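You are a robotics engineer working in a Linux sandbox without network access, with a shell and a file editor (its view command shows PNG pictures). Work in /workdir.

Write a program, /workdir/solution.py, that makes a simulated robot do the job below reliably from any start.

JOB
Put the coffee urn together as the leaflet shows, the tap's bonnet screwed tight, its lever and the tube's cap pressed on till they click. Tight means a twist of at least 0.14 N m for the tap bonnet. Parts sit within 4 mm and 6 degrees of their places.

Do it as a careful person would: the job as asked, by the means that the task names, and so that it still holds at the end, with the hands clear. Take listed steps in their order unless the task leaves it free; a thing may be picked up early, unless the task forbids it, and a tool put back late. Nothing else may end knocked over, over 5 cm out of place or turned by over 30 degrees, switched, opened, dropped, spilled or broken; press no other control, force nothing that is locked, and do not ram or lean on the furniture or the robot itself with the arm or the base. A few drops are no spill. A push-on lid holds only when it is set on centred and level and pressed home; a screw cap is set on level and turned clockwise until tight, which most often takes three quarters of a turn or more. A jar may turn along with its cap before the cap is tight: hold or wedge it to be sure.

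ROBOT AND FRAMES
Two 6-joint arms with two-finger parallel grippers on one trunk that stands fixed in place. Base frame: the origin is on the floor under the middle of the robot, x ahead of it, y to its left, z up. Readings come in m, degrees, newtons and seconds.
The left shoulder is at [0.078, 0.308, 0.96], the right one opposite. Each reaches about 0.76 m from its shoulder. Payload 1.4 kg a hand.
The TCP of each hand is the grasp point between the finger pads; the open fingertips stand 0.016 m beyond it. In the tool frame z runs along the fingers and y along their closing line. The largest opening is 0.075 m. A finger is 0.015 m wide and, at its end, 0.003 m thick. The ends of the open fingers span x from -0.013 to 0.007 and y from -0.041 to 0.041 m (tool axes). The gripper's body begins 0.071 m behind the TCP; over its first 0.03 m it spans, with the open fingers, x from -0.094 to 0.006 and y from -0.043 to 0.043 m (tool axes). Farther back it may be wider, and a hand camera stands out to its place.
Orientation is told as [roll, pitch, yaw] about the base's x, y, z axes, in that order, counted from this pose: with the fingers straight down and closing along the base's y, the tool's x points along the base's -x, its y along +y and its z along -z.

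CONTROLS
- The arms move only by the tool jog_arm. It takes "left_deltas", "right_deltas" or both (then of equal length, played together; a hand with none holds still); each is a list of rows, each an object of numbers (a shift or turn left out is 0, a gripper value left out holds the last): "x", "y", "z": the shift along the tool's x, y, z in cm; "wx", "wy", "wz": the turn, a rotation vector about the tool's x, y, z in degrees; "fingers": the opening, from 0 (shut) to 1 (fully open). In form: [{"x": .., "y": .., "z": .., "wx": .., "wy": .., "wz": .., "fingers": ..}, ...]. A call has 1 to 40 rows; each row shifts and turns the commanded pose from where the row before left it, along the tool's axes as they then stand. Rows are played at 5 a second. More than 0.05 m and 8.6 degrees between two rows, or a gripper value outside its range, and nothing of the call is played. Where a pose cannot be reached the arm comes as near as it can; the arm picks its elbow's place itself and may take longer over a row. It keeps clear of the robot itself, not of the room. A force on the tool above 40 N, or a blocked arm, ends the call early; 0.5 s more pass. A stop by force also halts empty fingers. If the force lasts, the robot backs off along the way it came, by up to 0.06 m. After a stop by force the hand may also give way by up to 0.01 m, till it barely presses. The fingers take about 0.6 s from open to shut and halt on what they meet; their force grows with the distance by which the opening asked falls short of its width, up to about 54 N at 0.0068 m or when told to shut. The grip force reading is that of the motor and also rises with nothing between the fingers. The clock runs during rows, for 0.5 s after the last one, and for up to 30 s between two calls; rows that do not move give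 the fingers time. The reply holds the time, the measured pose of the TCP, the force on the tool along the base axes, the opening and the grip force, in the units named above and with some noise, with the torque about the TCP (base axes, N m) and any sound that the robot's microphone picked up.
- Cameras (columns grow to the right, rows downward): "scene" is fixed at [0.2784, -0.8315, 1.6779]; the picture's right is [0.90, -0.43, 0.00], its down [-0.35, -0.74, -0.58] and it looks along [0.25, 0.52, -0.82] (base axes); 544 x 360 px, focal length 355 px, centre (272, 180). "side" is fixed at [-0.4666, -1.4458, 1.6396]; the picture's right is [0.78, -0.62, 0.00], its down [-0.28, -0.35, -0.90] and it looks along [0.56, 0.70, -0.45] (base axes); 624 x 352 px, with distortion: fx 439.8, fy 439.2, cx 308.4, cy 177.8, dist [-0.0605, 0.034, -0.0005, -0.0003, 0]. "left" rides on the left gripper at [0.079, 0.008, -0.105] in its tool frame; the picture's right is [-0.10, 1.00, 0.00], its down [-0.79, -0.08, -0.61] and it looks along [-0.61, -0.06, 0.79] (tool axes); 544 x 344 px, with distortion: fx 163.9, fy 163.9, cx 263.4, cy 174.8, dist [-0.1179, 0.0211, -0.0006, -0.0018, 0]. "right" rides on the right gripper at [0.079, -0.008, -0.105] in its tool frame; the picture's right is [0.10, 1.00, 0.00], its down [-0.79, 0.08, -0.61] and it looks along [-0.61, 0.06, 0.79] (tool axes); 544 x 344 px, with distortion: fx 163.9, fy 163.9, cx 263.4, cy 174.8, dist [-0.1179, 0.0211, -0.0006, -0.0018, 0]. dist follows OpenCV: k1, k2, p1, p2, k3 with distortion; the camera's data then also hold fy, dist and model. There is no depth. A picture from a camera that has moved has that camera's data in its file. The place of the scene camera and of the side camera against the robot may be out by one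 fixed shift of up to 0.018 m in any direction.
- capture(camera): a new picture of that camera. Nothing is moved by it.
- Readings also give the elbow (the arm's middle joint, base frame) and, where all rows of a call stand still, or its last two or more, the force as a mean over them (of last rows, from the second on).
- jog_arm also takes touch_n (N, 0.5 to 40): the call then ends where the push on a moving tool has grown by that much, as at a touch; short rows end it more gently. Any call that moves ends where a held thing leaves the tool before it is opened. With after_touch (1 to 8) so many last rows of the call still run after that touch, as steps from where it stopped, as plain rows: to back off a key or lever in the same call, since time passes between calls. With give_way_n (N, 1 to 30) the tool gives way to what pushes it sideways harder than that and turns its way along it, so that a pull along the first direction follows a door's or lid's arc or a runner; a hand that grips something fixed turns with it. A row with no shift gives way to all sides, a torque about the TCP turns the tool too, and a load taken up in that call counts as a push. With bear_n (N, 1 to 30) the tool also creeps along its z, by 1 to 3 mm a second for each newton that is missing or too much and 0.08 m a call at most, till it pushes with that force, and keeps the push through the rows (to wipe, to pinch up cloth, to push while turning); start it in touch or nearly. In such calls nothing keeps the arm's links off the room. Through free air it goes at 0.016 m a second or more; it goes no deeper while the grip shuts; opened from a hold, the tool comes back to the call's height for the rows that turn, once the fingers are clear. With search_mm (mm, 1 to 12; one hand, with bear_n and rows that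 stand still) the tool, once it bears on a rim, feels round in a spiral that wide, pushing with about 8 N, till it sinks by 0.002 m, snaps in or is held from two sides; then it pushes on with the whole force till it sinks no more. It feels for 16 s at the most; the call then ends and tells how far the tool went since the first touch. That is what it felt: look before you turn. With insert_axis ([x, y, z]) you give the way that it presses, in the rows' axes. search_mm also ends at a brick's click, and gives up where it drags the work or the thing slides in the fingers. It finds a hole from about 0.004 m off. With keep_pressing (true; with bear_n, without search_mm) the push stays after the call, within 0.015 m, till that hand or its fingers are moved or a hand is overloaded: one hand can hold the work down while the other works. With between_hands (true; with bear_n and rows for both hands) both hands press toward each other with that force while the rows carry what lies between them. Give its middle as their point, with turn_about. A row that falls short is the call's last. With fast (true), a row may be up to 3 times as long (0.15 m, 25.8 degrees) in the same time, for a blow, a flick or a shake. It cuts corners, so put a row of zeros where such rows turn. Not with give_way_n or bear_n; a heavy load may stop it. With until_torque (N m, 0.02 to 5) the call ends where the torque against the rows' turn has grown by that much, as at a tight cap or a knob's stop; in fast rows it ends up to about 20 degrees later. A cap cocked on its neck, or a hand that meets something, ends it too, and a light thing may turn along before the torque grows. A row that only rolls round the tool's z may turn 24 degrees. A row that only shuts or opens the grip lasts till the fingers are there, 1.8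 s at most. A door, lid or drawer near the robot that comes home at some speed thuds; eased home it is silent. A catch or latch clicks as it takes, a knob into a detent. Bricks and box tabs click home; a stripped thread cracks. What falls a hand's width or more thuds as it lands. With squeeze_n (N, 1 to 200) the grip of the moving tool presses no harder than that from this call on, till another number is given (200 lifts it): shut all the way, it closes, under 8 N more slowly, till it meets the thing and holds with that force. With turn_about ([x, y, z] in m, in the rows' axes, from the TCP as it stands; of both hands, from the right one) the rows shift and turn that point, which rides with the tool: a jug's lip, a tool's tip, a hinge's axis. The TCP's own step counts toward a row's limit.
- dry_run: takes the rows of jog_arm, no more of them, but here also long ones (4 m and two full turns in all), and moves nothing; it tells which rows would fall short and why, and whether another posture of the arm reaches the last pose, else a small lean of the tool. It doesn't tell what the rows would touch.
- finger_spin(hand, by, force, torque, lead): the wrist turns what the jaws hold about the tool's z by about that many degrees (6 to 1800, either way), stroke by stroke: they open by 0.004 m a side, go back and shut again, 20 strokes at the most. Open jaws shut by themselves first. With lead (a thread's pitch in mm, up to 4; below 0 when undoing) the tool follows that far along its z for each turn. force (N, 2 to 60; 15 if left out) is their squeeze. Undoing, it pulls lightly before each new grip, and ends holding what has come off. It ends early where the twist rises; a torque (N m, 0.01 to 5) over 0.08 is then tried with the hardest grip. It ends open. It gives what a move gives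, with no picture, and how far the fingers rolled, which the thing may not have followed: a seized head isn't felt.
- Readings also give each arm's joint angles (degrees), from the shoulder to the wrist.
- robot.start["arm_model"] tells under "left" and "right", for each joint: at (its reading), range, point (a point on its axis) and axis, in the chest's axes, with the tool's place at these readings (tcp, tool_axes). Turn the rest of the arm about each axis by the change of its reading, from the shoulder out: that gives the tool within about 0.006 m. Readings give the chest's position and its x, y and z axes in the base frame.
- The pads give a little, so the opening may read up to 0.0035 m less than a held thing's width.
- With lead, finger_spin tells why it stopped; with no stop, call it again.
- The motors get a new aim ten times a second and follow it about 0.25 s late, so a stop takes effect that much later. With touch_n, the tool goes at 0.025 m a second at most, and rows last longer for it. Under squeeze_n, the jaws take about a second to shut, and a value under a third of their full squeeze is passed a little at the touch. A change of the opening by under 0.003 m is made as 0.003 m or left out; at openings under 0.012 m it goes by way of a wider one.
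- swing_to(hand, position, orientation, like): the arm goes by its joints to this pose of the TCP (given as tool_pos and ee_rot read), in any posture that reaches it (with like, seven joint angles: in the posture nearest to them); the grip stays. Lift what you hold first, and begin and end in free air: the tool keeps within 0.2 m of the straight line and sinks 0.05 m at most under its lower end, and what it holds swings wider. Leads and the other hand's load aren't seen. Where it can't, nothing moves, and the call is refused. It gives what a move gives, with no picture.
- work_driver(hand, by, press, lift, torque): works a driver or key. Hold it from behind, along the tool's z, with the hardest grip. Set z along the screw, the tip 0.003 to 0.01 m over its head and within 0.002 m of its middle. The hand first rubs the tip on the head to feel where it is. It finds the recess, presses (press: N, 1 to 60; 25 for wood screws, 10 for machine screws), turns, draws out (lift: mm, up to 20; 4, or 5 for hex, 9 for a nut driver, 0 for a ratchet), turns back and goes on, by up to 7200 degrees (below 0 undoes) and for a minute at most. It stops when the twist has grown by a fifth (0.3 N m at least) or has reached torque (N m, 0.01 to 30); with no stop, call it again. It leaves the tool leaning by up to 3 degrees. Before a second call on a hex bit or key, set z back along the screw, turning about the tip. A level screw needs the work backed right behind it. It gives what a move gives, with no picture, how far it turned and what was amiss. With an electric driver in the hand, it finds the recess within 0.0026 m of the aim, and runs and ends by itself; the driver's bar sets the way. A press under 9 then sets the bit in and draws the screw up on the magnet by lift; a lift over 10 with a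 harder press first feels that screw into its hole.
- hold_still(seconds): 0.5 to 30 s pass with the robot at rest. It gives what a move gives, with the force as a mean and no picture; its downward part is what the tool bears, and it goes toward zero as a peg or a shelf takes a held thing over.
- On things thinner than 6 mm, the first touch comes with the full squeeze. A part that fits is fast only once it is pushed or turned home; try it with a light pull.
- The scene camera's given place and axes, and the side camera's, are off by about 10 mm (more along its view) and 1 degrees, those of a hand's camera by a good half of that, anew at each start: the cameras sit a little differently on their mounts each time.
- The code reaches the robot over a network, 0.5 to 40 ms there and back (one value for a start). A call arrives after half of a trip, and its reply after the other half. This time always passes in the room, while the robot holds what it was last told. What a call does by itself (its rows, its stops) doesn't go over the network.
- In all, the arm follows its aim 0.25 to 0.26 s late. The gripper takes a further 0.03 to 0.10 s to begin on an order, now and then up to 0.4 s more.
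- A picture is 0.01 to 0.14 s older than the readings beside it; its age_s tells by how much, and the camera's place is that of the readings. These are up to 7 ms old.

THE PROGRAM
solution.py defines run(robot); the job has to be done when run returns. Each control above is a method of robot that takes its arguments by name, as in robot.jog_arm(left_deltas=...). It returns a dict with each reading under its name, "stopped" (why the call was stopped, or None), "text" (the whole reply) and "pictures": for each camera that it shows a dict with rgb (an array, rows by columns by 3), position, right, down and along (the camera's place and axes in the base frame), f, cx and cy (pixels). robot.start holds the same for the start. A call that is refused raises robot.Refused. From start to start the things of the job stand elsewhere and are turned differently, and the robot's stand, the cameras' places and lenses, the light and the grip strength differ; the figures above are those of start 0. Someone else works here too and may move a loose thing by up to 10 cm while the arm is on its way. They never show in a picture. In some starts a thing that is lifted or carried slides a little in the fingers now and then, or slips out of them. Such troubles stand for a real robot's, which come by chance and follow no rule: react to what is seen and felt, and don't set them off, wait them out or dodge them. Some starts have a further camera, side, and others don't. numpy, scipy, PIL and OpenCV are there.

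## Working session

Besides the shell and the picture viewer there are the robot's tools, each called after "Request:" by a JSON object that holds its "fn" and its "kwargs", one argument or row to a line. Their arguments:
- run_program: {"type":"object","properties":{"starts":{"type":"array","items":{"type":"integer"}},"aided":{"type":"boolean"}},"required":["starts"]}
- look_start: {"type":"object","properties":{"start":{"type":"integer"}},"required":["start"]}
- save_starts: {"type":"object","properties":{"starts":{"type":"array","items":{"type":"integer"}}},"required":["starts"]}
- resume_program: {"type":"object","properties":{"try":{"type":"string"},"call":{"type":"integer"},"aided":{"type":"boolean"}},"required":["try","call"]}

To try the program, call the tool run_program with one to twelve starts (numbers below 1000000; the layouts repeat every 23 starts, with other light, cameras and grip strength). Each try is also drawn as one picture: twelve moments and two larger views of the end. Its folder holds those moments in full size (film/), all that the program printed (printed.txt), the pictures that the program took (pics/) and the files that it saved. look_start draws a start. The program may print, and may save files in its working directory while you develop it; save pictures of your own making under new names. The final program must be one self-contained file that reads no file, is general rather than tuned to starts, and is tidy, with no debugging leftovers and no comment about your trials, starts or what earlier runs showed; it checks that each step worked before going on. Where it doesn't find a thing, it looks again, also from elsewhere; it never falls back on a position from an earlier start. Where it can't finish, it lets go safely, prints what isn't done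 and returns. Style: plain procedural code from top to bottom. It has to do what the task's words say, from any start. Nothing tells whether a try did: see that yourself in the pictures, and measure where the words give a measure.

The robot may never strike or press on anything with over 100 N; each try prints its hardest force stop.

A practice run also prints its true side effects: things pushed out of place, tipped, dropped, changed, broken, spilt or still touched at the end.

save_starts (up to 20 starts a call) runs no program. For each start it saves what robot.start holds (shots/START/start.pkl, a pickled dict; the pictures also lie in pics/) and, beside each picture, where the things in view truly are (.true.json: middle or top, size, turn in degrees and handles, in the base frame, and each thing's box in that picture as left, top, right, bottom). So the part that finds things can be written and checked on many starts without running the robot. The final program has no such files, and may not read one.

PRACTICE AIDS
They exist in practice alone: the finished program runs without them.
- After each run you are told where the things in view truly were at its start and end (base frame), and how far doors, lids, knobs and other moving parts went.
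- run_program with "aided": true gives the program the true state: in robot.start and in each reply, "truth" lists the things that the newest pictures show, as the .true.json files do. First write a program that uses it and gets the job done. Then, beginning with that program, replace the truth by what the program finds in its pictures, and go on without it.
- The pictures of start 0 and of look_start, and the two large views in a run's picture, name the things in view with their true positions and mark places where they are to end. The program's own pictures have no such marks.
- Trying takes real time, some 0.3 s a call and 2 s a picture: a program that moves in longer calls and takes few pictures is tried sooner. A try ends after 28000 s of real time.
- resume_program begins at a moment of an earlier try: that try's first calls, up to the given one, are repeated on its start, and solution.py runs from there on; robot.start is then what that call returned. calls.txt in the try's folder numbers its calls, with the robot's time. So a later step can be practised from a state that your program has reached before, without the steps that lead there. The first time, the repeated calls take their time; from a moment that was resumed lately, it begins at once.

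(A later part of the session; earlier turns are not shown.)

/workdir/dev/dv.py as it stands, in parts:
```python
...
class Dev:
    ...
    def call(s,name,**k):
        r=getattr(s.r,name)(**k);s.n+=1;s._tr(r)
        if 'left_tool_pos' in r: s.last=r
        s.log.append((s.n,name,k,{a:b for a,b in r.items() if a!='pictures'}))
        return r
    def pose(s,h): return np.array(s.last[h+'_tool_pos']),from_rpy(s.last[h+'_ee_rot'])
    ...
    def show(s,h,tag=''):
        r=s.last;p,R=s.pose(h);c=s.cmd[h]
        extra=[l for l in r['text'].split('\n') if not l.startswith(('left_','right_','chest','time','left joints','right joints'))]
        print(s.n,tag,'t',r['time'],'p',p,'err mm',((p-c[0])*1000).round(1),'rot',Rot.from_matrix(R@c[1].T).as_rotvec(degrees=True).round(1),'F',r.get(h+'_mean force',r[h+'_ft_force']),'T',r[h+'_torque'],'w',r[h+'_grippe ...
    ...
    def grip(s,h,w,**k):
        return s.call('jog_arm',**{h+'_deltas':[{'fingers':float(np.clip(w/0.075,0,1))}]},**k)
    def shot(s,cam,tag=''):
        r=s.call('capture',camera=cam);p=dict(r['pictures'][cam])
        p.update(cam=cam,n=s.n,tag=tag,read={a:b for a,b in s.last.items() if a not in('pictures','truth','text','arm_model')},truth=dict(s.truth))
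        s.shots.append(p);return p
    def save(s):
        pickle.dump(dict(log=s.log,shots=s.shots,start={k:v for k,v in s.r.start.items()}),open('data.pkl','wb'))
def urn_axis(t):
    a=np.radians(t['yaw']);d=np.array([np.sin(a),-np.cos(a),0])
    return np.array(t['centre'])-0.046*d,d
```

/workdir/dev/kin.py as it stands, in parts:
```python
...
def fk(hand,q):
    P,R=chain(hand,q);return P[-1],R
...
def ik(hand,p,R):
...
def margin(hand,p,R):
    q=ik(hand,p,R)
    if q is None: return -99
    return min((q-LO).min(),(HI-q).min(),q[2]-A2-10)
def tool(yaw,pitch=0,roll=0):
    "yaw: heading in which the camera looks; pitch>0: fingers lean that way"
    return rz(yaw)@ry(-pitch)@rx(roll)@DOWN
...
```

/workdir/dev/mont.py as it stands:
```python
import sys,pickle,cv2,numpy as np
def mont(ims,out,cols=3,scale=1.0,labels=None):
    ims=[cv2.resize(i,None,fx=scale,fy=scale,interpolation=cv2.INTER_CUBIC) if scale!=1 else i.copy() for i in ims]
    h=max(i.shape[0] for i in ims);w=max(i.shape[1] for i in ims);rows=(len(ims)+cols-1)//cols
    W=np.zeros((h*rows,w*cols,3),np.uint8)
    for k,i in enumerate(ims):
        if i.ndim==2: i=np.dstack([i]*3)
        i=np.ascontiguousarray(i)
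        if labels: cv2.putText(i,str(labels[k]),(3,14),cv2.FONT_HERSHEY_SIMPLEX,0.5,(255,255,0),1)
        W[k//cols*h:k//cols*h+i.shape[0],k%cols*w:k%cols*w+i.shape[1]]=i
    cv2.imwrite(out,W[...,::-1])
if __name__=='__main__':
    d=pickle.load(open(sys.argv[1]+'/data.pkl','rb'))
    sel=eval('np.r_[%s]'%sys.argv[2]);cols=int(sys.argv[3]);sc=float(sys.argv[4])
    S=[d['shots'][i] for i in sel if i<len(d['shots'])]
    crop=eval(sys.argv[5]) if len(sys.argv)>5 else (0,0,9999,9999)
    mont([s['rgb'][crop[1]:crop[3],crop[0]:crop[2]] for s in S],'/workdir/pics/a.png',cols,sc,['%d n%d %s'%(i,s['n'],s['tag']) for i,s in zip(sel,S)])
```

View /workdir/pics/a.png

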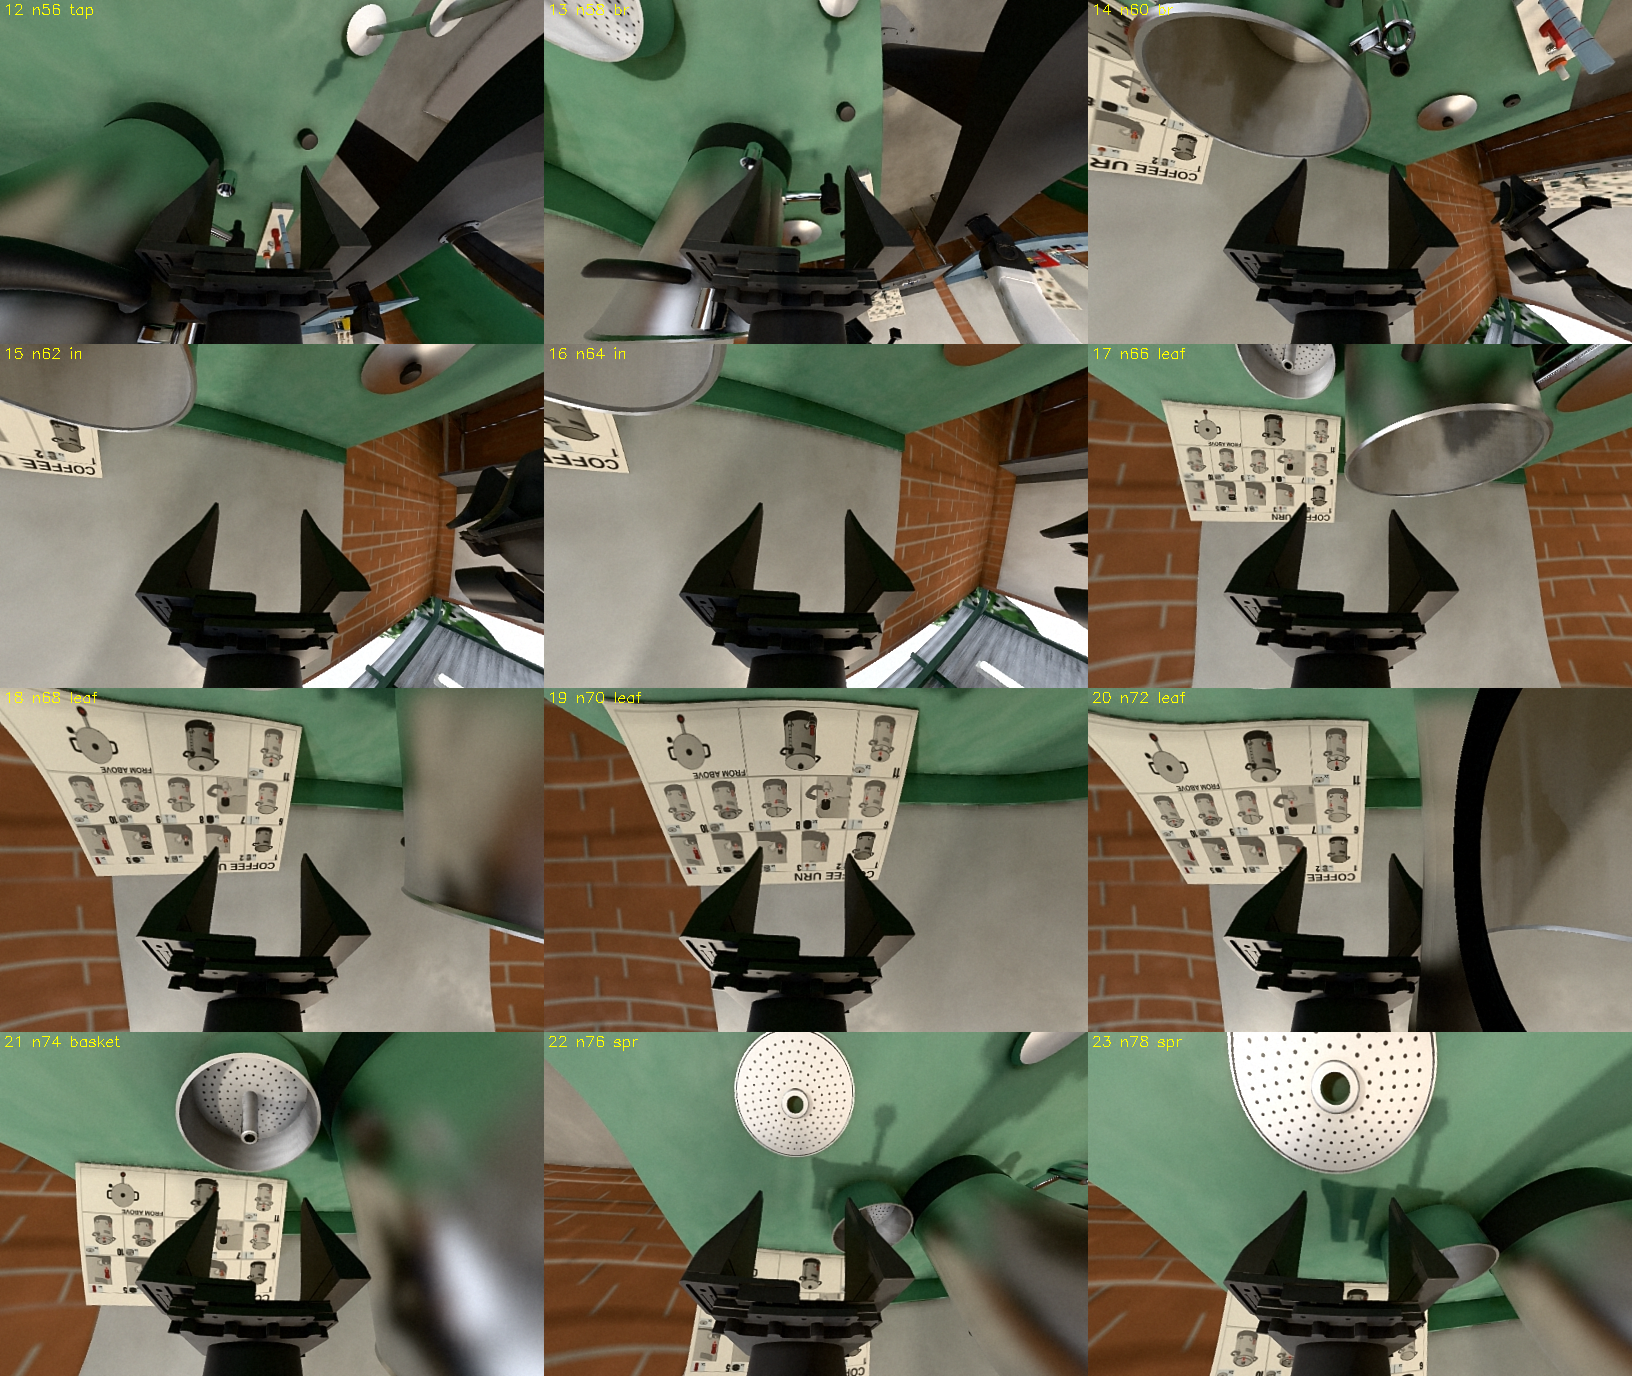

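```bash
cd /workdir; cat > dev/cam.py <<'E'
import numpy as np,cv2
class Cam:
    def __init__(s,p,pos=None,R=None):
        s.rgb=p['rgb'];s.pos=np.array(p['position'],float) if pos is None else pos
        if R is None:
            R=np.c_[p['right'],p['down'],p['along']];u,_,v=np.linalg.svd(R);R=u@v
        s.R=R;s.f=np.array([p['f'],p.get('fy',p['f'])]);s.c=np.array([p['cx'],p['cy']]);s.d=np.array(p.get('dist',np.zeros(5)),float)
    def dist(s,xy):
        x,y=xy[...,0],xy[...,1];k1,k2,p1,p2,k3=s.d;r=x*x+y*y;g=1+r*(k1+r*(k2+r*k3))
        return np.stack([x*g+2*p1*x*y+p2*(r+2*x*x),y*g+p1*(r+2*y*y)+2*p2*x*y],-1)
    def px(s,P):
        c=(np.asarray(P,float)-s.pos)@s.R
        z=np.maximum(c[...,2:],1e-3)
        return s.dist(c[...,:2]/z)*s.f+s.c
    def ray(s,uv):
        t=(np.asarray(uv,float)-s.c)/s.f;xy=t.copy()
        for i in range(30): xy=xy+0.9*(t-s.dist(xy))
        d=np.concatenate([xy,np.ones_like(xy[...,:1])],-1)@s.R.T
        return d/np.linalg.norm(d,axis=-1,keepdims=True)
    def on(s,uv,z):
        d=s.ray(uv);return s.pos+d*((z-s.pos[2])/d[...,2:])
    def top(s,x0,x1,y0,y1,z,res):
        X,Y=np.meshgrid(np.arange(x1,x0,-res),np.arange(y1,y0,-res),indexing='ij')
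        uv=s.px(np.stack([X,Y,0*X+z],-1)).astype(np.float32)
        return cv2.remap(s.rgb,uv[...,0],uv[...,1],cv2.INTER_CUBIC)
E
cat > dev/t1.py <<'E'
import pickle,sys;sys.path.insert(0,'dev')
from cam import *;from mont import mont
d=pickle.load(open('runs/005_start21/data.pkl','rb'))
out=[]
for i in [0,1,2,4,6,7,11,22]:
    s=d['shots'][i];c=Cam(s);im=cv2.resize(s['rgb'],None,fx=1.5,fy=1.5,interpolation=cv2.INTER_CUBIC)
    for t in s['truth'].values():
        if t['name'] in('coffee urn','leaflet'): continue
        a=np.radians(t['yaw']);u=np.array([np.cos(a),np.sin(a),0]);v=np.array([-u[1],u[0],0]);C=np.array(t['centre'])
        for z in t['foot_top_z']:
            C[2]=z
            if 'board' in t['name']:
                C[2]=min(z,0.762);P=np.array([C+u*i*0.11+v*j*0.025 for i,j in[(1,1),(1,-1),(-1,-1),(-1,1)]]);P=np.concatenate([np.linspace(P[k],P[(k+1)%4],10) for k in range(4)])
            else:
                th=np.linspace(0,6.29,30)[:,None];P=C+t['size'][0]/2*(np.cos(th)*u+np.sin(th)*v)
            if (((P-c.pos)@c.R)[:,2]<0.03).any(): continue
            cv2.polylines(im,[((c.px(P)+0.5)*1.5*16-8).astype(np.int32)],True,(255,255,0),1,cv2.LINE_AA,4)
    out.append(im)
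mont(out[:6],'pics/a.png',2)
out=[]
for i in [0,1,2,4,6,7]:
    t=Cam(d['shots'][i]).top(0.3,0.8,0.1,0.6,0.74,0.001)
    g=np.log(t.astype(np.float32).sum(2)+10);g=cv2.GaussianBlur(g,(0,0),1.5)-cv2.GaussianBlur(g,(0,0),12)
    out.append(np.clip(128+g*2500,0,255).astype(np.uint8))
mont(out,'pics/b.png',3)
E
python3 dev/t1.py
```

```text
(no output)
```

View /workdir/pics/a.png

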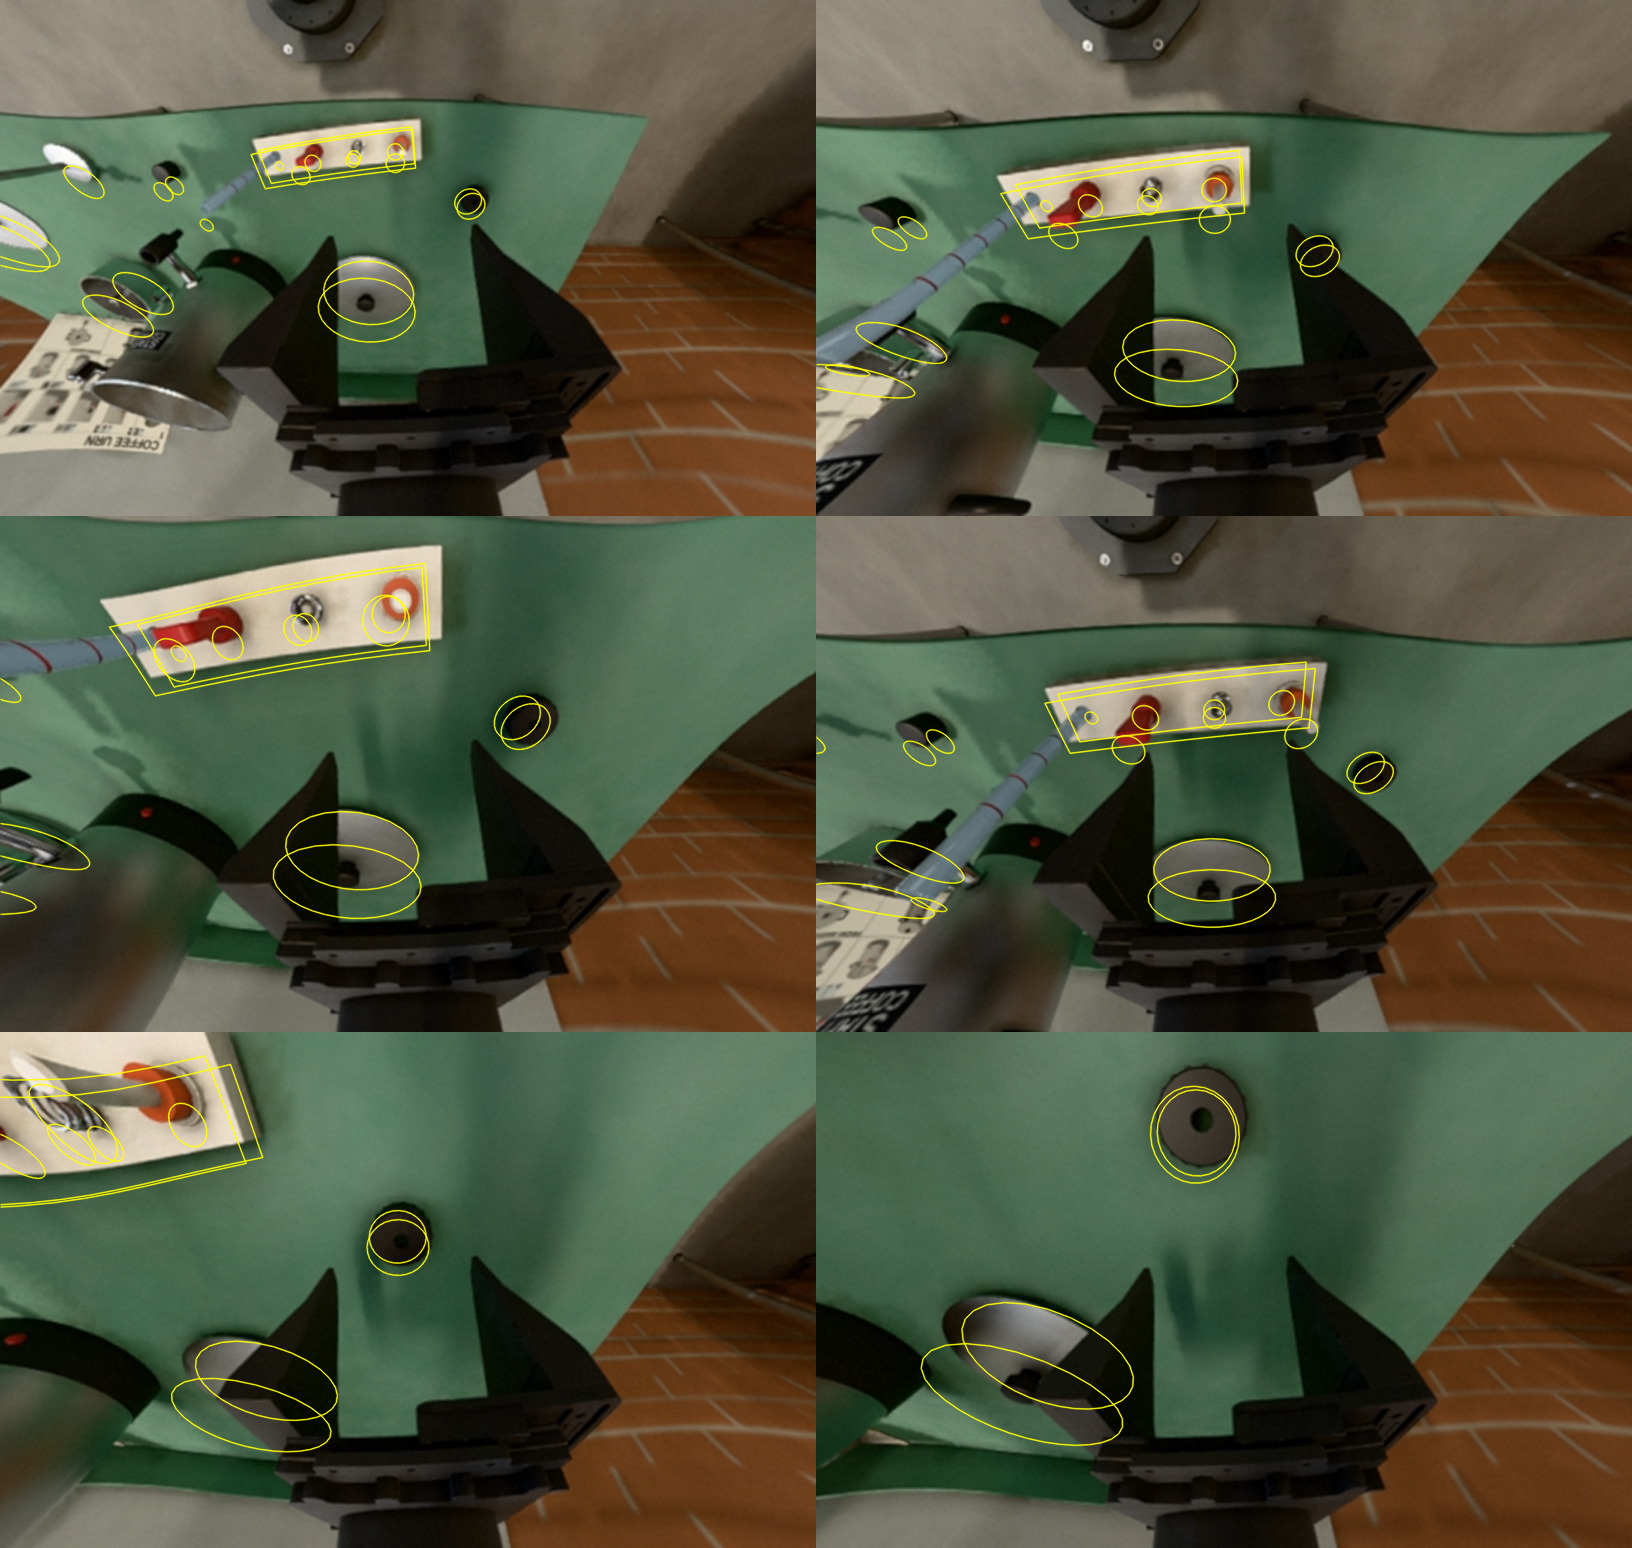

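View /workdir/pics/b.png

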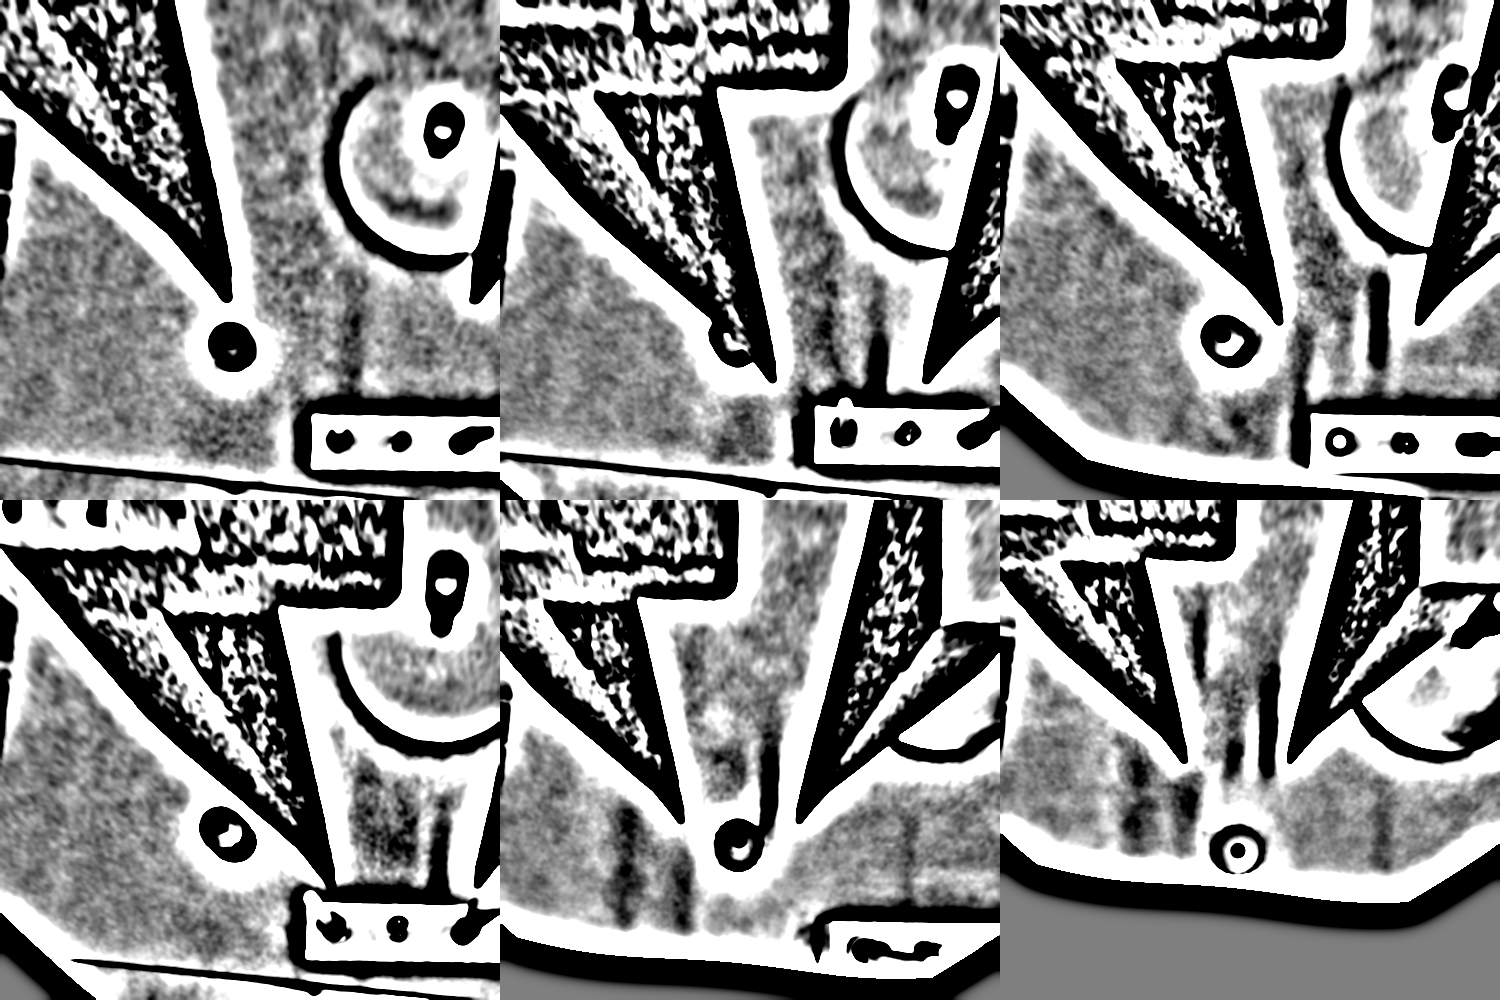

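```bash
cd /workdir; cat >> dev/dv.py <<'E'
def jrows(h,c,qs,step=0.045,turn=8.0):
    "rows through joint-space waypoints"
    p0,R0=c;q0=ik(h,p0,R0);poses=[]
    for q1 in qs:
        for n in range(1,200):
            P=[fk(h,q0+(q1-q0)*i/n) for i in range(n+1)]
            if all(np.linalg.norm(a[0]-b[0])<step and Rot.from_matrix(a[1].T@b[1]).magnitude()<np.radians(turn) for a,b in zip(P,P[1:])): break
        poses+=P[1:];q0=q1
    out=[]
    for p,R in poses:
        d=R0.T@(p-p0)*100;w=Rot.from_matrix(R0.T@R).as_rotvec(degrees=True)
        out.append(dict(zip(['x','y','z','wx','wy','wz'],map(float,np.r_[d,w]))));p0,R0=p,R
    return out
def jgo(D,h,p,R,rest=2,**k):
    p=np.array(p,float);m=margin(h,p,R)
    if m<0.5: print('UNREACHABLE',h,p,m,ik(h,p,R));return False
    pm,Rm=D.pose(h)
    if np.linalg.norm(pm-D.cmd[h][0])>0.004 or Rot.from_matrix(Rm@D.cmd[h][1].T).magnitude()>0.015: D.cmd[h]=(pm,Rm)
    rows=jrows(h,D.cmd[h],[ik(h,p,R)])+[{}]*rest
    while rows:
        r=D.call('jog_arm',**{h+'_deltas':rows[:40]},**k);rows=rows[40:]
        if r['stopped']: D.cmd[h]=D.pose(h);D.show(h,'STOP');return False
    D.cmd[h]=(p,R);return True
def look(D,h,p,R,tag=''):
    if jgo(D,h,p,R): D.shot(h,tag)
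E
cat > solution.py <<'E'
import sys; sys.path.insert(0,'/workdir/dev')
from dv import *
def run(robot):
    D=Dev(robot)
    try: main(D)
    finally: D.save()
def main(D):
    T=D.truth
    ax,d=urn_axis(T['coffee urn']);ax[2]=0;t=np.array([-d[1],d[0],0]);Z=np.array([0,0,1.])
    tap=ax+0.165*d
    # the left hand seen by the right
    jgo(D,'right',[0.36,-0.12,1.05],tool(90,45))
    for yaw in (0,-90,60):
        jgo(D,'left',[0.36,0.06,0.99],tool(yaw));D.shot('right','hand%d'%yaw)
    D.shot('scene');D.shot('side')
    jgo(D,'left',[0.25,0.45,1.0],tool(0))
    h='right'
    jgo(D,h,tap+0.03*d+Z*1.03,tool(90,15))
    look(D,h,tap+0.02*d+Z*0.94,tool(97,0),'tap')
    look(D,h,tap+0.005*d+Z*0.88,tool(97,0),'tap')
    look(D,h,tap+0.005*d+Z*0.88-0.07*t,tool(90,0),'tap')
    look(D,h,tap+0.005*d+Z*0.83-0.07*t,tool(90,0),'tap')
    jgo(D,h,tap+0.02*d+Z*0.90-0.06*t,tool(90,0))
    jgo(D,h,tap+0.04*d+Z*0.90+0.0*t,tool(70,20))
    look(D,h,tap+0.045*d+Z*0.83+0.01*t,tool(70,35),'tapside')
    look(D,h,tap+0.045*d+Z*0.96+0.01*t,tool(70,35),'brside')
    br=ax+0.12*(np.cos(np.radians(50))*d+np.sin(np.radians(50))*t)
    look(D,h,br+Z*1.03,tool(40,30),'br')
    look(D,h,br+Z*1.05+[0.04,0.04,0],tool(45,30),'br')
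    look(D,h,br+Z*1.03+[0.06,0.06,0],tool(45,35),'br')
    look(D,h,ax+Z*1.10+[0.04,0.015,0],tool(20,65),'in')
    look(D,h,ax+Z*1.08+[0.09,0.035,0],tool(20,70),'in')
    look(D,h,ax+Z*1.04+[0.0,0.0,0],tool(20,48),'in')
    jgo(D,h,br+Z*1.06,tool(30,40))
    look(D,h,br+Z*0.97+[-0.03,-0.04,0],tool(50,45),'br')
    look(D,h,br+Z*0.83+[-0.03,-0.04,0],tool(55,30),'sock')
    look(D,h,br+Z*0.90+[-0.02,-0.03,0],tool(55,10),'sock')
    jgo(D,h,br+Z*1.0+[-0.03,-0.04,0],tool(50,30))
    c=np.array(T['pump stem']['centre']);c[2]=0
    jgo(D,h,c+Z*1.05+[0.03,0,0],tool(0,40))
    look(D,h,c+Z*0.97+[0.0,0,0],tool(0,40),'stem')
    look(D,h,c+Z*0.92+[0.0,0,0],tool(0,45),'stem')
    look(D,h,c+Z*0.82+[-0.01,0,0],tool(0,45),'stem')
    jgo(D,h,c+Z*0.97+[-0.01,0,0],tool(0,45))
    jgo(D,h,c+Z*1.05+[0.03,0,0],tool(0,40))
    c=np.array(T['coffee basket']['centre']);c[2]=0
    jgo(D,h,c+Z*1.02+[-0.05,0,0],tool(-10,35))
    look(D,h,c+Z*0.90,tool(-10,30),'basket')
    look(D,h,c+Z*0.85+[0.04,0,0],tool(-10,35),'basket')
    look(D,h,c+Z*0.835,tool(-10,45),'basket')
    jgo(D,h,c+Z*0.92,tool(-10,45))
    for p in ([0.73,-0.42,0.93],[0.72,-0.52,0.95],[0.72,-0.42,0.87]): look(D,h,p,tool(-12,68),'leaf')
    jgo(D,h,[0.6,-0.45,0.97],tool(-12,50))
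    c=np.array(T['spreader plate']['centre']);c[2]=0
    jgo(D,h,c+Z*0.9,tool(-40,20))
    look(D,h,c+Z*0.785,tool(-40,30),'spr')
    jgo(D,h,c+Z*0.95,tool(-40,20))
    jgo(D,h,[0.5,-0.35,1.06],tool(0,40))
    # rim grip
    az=np.arctan2(ax[1]+0.3,ax[0]-0.06);u=np.array([np.cos(az),np.sin(az),0]);v=np.array([-u[1],u[0],0])
    g=ax+0.087*(v*np.cos(0.5)-u*np.sin(0.5))
    R=tool(np.degrees(az)+28+8,35)
    look(D,h,g+Z*1.05,R,'rim')
    D.grip(h,0.04);D.shot(h,'rim')
    D.shot('scene');D.shot('side')
E
```

```text
(no output)
```

Request:
{"fn": "run_program", "kwargs": {
  "starts": [21],
  "aided": true
}}

```text
start 21: the program ran to its end; ended at 66 s after 66 calls; force stops 3, the hardest at 50 N; side effects: none; picture: runs/006_start21/film.png
truly, at the start (base frame, m): coffee urn middle [0.583, -0.102, 0.87], turned -83.0 degrees; tap plunger middle [0.366, 0.252, 0.789], turned -89.0 degrees; tap spring middle [0.367, 0.197, 0.77], turned -89.0 degrees; sight tube middle [0.369, 0.082, 0.831], turned -89.0 degrees; pump stem middle [0.344, -0.273, 0.835], turned 27.0 degrees; coffee basket middle [0.604, -0.374, 0.775], turned -91.0 degrees; spreader plate middle [0.429, -0.541, 0.748], turned -81.0 degrees; urn lid middle [0.651, 0.167, 0.764], turned 89.0 degrees; tap bonnet middle [0.457, 0.359, 0.749], turned -88.0 degrees; tap lever middle [0.368, 0.139, 0.788], turned -89.0 degrees; tube cap middle [0.373, -0.11, 0.752], turned 47.0 degrees; tap parts board middle [0.367, 0.167, 0.756], turned -89.0 degrees
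truly, at the end (base frame, m): coffee urn middle [0.483, -0.199, 0.87], turned -99.0 degrees; tap plunger middle [0.366, 0.252, 0.789], turned -89.0 degrees; tap spring middle [0.367, 0.197, 0.77], turned -89.0 degrees; sight tube middle [0.369, 0.082, 0.831], turned -89.0 degrees; pump stem middle [0.344, -0.273, 0.835], turned 27.0 degrees; coffee basket middle [0.604, -0.374, 0.775], turned -91.0 degrees; spreader plate middle [0.429, -0.541, 0.748], turned -81.0 degrees; urn lid middle [0.651, 0.167, 0.764], turned 89.0 degrees; tap bonnet middle [0.457, 0.359, 0.749], turned -88.0 degrees; tap lever middle [0.368, 0.139, 0.788], turned -89.0 degrees; tube cap middle [0.373, -0.11, 0.752], turned 47.0 degrees; tap parts board middle [0.367, 0.167, 0.756], turned -89.0 degrees
UNREACHABLE left [0.36 0.06 0.99] -0.9313086271732516 [34.9025 35.5174 55.5513 88.9313 90.     34.9025]
UNREACHABLE left [0.36 0.06 0.99] 0.2581375757325759 [ 43.4306  33.5573  58.7008  87.7419  90.     -46.5694]
UNREACHABLE right [ 0.4351 -0.1202  1.03  ] -5.86000224690325 [ 25.5475  36.5491  42.9993  93.86    76.496  -63.6712]
19 STOP t 20.1 p [ 0.4259 -0.1231  0.8662] err mm [0. 0. 0.] rot [0. 0. 0.] F [-0.6, -1.1, 4.4] T [-0.06, -0.23, -0.11] w 0.0748 0.1 stopped in row 3 (right hand): the force on the tool passed its limit at 50 N (the readings are from after the stop); the commanded pose is now the measured one ['stops so far: 1, the hardest at 50 N', 'stopped in row 3 (right hand): the force on the tool passed its limit at 50 N (the readings are from after the stop); the commanded pose is now the measured one']
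UNREACHABLE right [ 0.5633 -0.197   1.03  ] -99 None
UNREACHABLE right [ 0.6033 -0.157   1.05  ] -99 None
UNREACHABLE right [ 0.6233 -0.137   1.03  ] -99 None
UNREACHABLE right [ 0.7187 -0.0614  1.08  ] -99 None
33 STOP t 33.5 p [ 0.5303 -0.2466  0.9638] err mm [0. 0. 0.] rot [0. 0. 0.] F [-1.3, -3.7, 7.3] T [0.77, -0.44, 0.0] w 0.075 0.0 stopped in row 5 (right hand): the force on the tool passed its limit at 40 N (the readings are from after the stop); the commanded pose is now the measured one ['stops so far: 2, the hardest at 50 N', 'stopped in row 5 (right hand): the force on the tool passed its limit at 40 N (the readings are from after the stop); the commanded pose is now the measured one']
34 STOP t 34.6 p [ 0.4754 -0.2628  0.9894] err mm [0. 0. 0.] rot [0. 0. 0.] F [-8.5, -1.8, 2.1] T [-0.07, -0.36, 0.3] w 0.075 0.0 stopped in row 4 (right hand): the force on the tool passed its limit at 40 N (the readings are from after the stop); the commanded pose is now the measured one ['stops so far: 3, the hardest at 50 N', 'stopped in row 4 (right hand): the force on the tool passed its limit at 40 N (the readings are from after the stop); the commanded pose is now the measured one']
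UNREACHABLE right [ 0.5637 -0.0386  1.05  ] -99 None
```

```bash
cd /workdir; python3 dev/mont.py runs/006_start21 0:3,5:14 3 1; python3 - <<'E'
import pickle
d=pickle.load(open('/workdir/runs/006_start21/data.pkl','rb'))
print([(i,s['n'],s['tag'],s['truth']['coffee urn']['centre'],s['truth']['coffee urn']['yaw']) for i,s in enumerate(d['shots'])])
E
```

```text
[(0, 2, 'hand0', [0.583, -0.102, 0.87], -83.0), (1, 3, 'hand-90', [0.583, -0.102, 0.87], -83.0), (2, 5, 'hand60', [0.583, -0.102, 0.87], -83.0), (3, 6, '', [0.583, -0.102, 0.87], -83.0), (4, 7, '', [0.583, -0.102, 0.87], -83.0), (5, 10, 'tap', [0.583, -0.102, 0.87], -83.0), (6, 12, 'tap', [0.583, -0.102, 0.87], -83.0), (7, 14, 'tap', [0.583, -0.102, 0.87], -83.0), (8, 16, 'tap', [0.583, -0.102, 0.87], -83.0), (9, 21, 'brside', [0.583, -0.102, 0.87], -83.0), (10, 23, 'in', [0.58, -0.092, 0.87], -87.0), (11, 25, 'in', [0.58, -0.092, 0.87], -87.0), (12, 28, 'br', [0.58, -0.092, 0.87], -87.0), (13, 30, 'sock', [0.58, -0.092, 0.87], -87.0), (14, 32, 'sock', [0.586, -0.076, 0.883], -87.0), (15, 36, 'stem', [0.483, -0.199, 0.87], -99.0), (16, 38, 'stem', [0.483, -0.199, 0.87], -99.0), (17, 40, 'stem', [0.483, -0.199, 0.87], -99.0), (18, 45, 'basket', [0.483, -0.199, 0.87], -99.0), (19, 47, 'basket', [0.483, -0.199, 0.87], -99.0), (20, 49, 'basket', [0.483, -0.199, 0.87], -99.0), (21, 52, 'leaf', [0.483, -0.199, 0.87], -99.0), (22, 54, 'leaf', [0.483, -0.199, 0.87], -99.0), (23, 56, 'leaf', [0.483, -0.199, 0.87], -99.0), (24, 60, 'spr', [0.483, -0.199, 0.87], -99.0), (25, 64, 'rim', [0.483, -0.199, 0.87], -99.0), (26, 65, '', [0.483, -0.199, 0.87], -99.0), (27, 66, '', [0.483, -0.199, 0.87], -99.0)]
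```

View /workdir/pics/a.png

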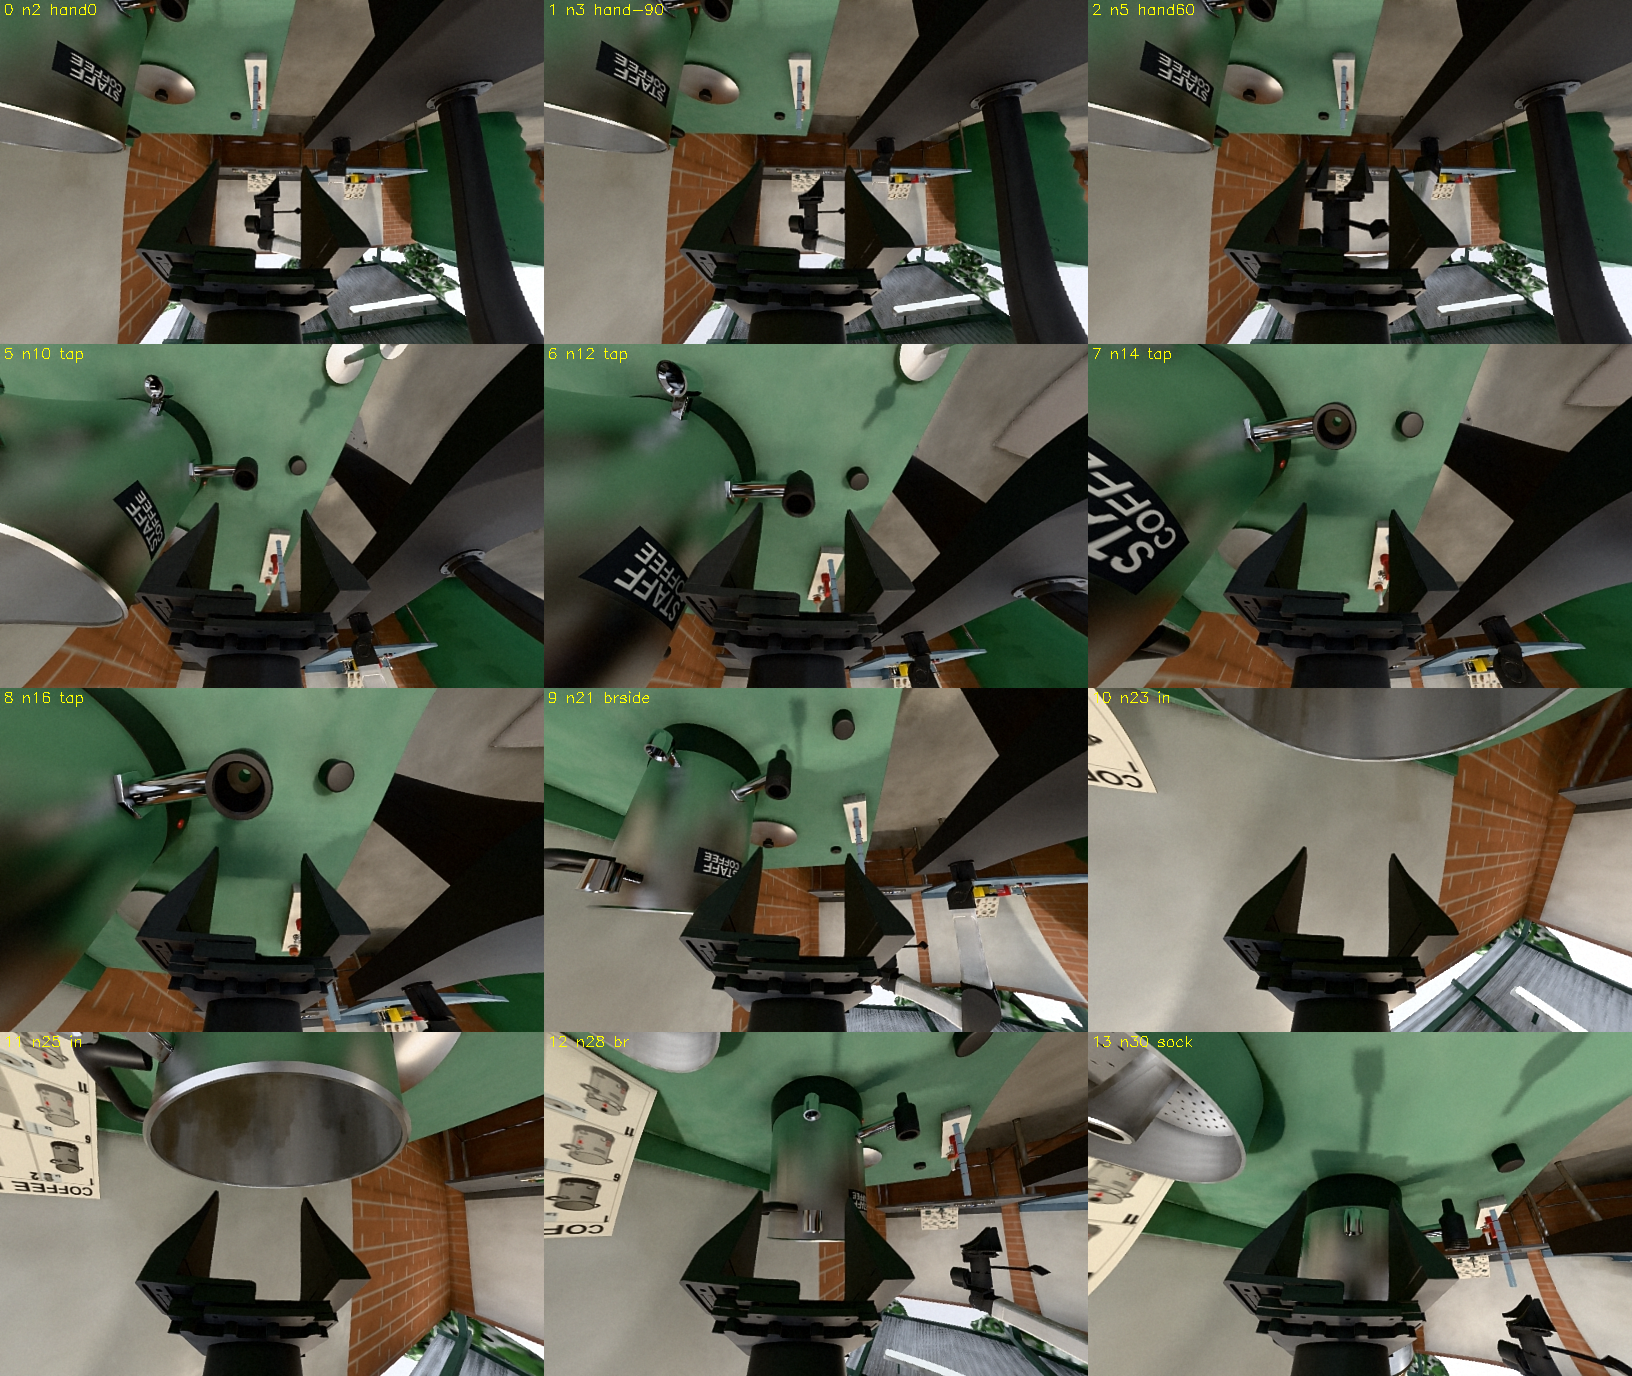

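```bash
cd /workdir; python3 dev/mont.py runs/006_start21 15:25,3,26 3 1
```

```text
(no output)
```

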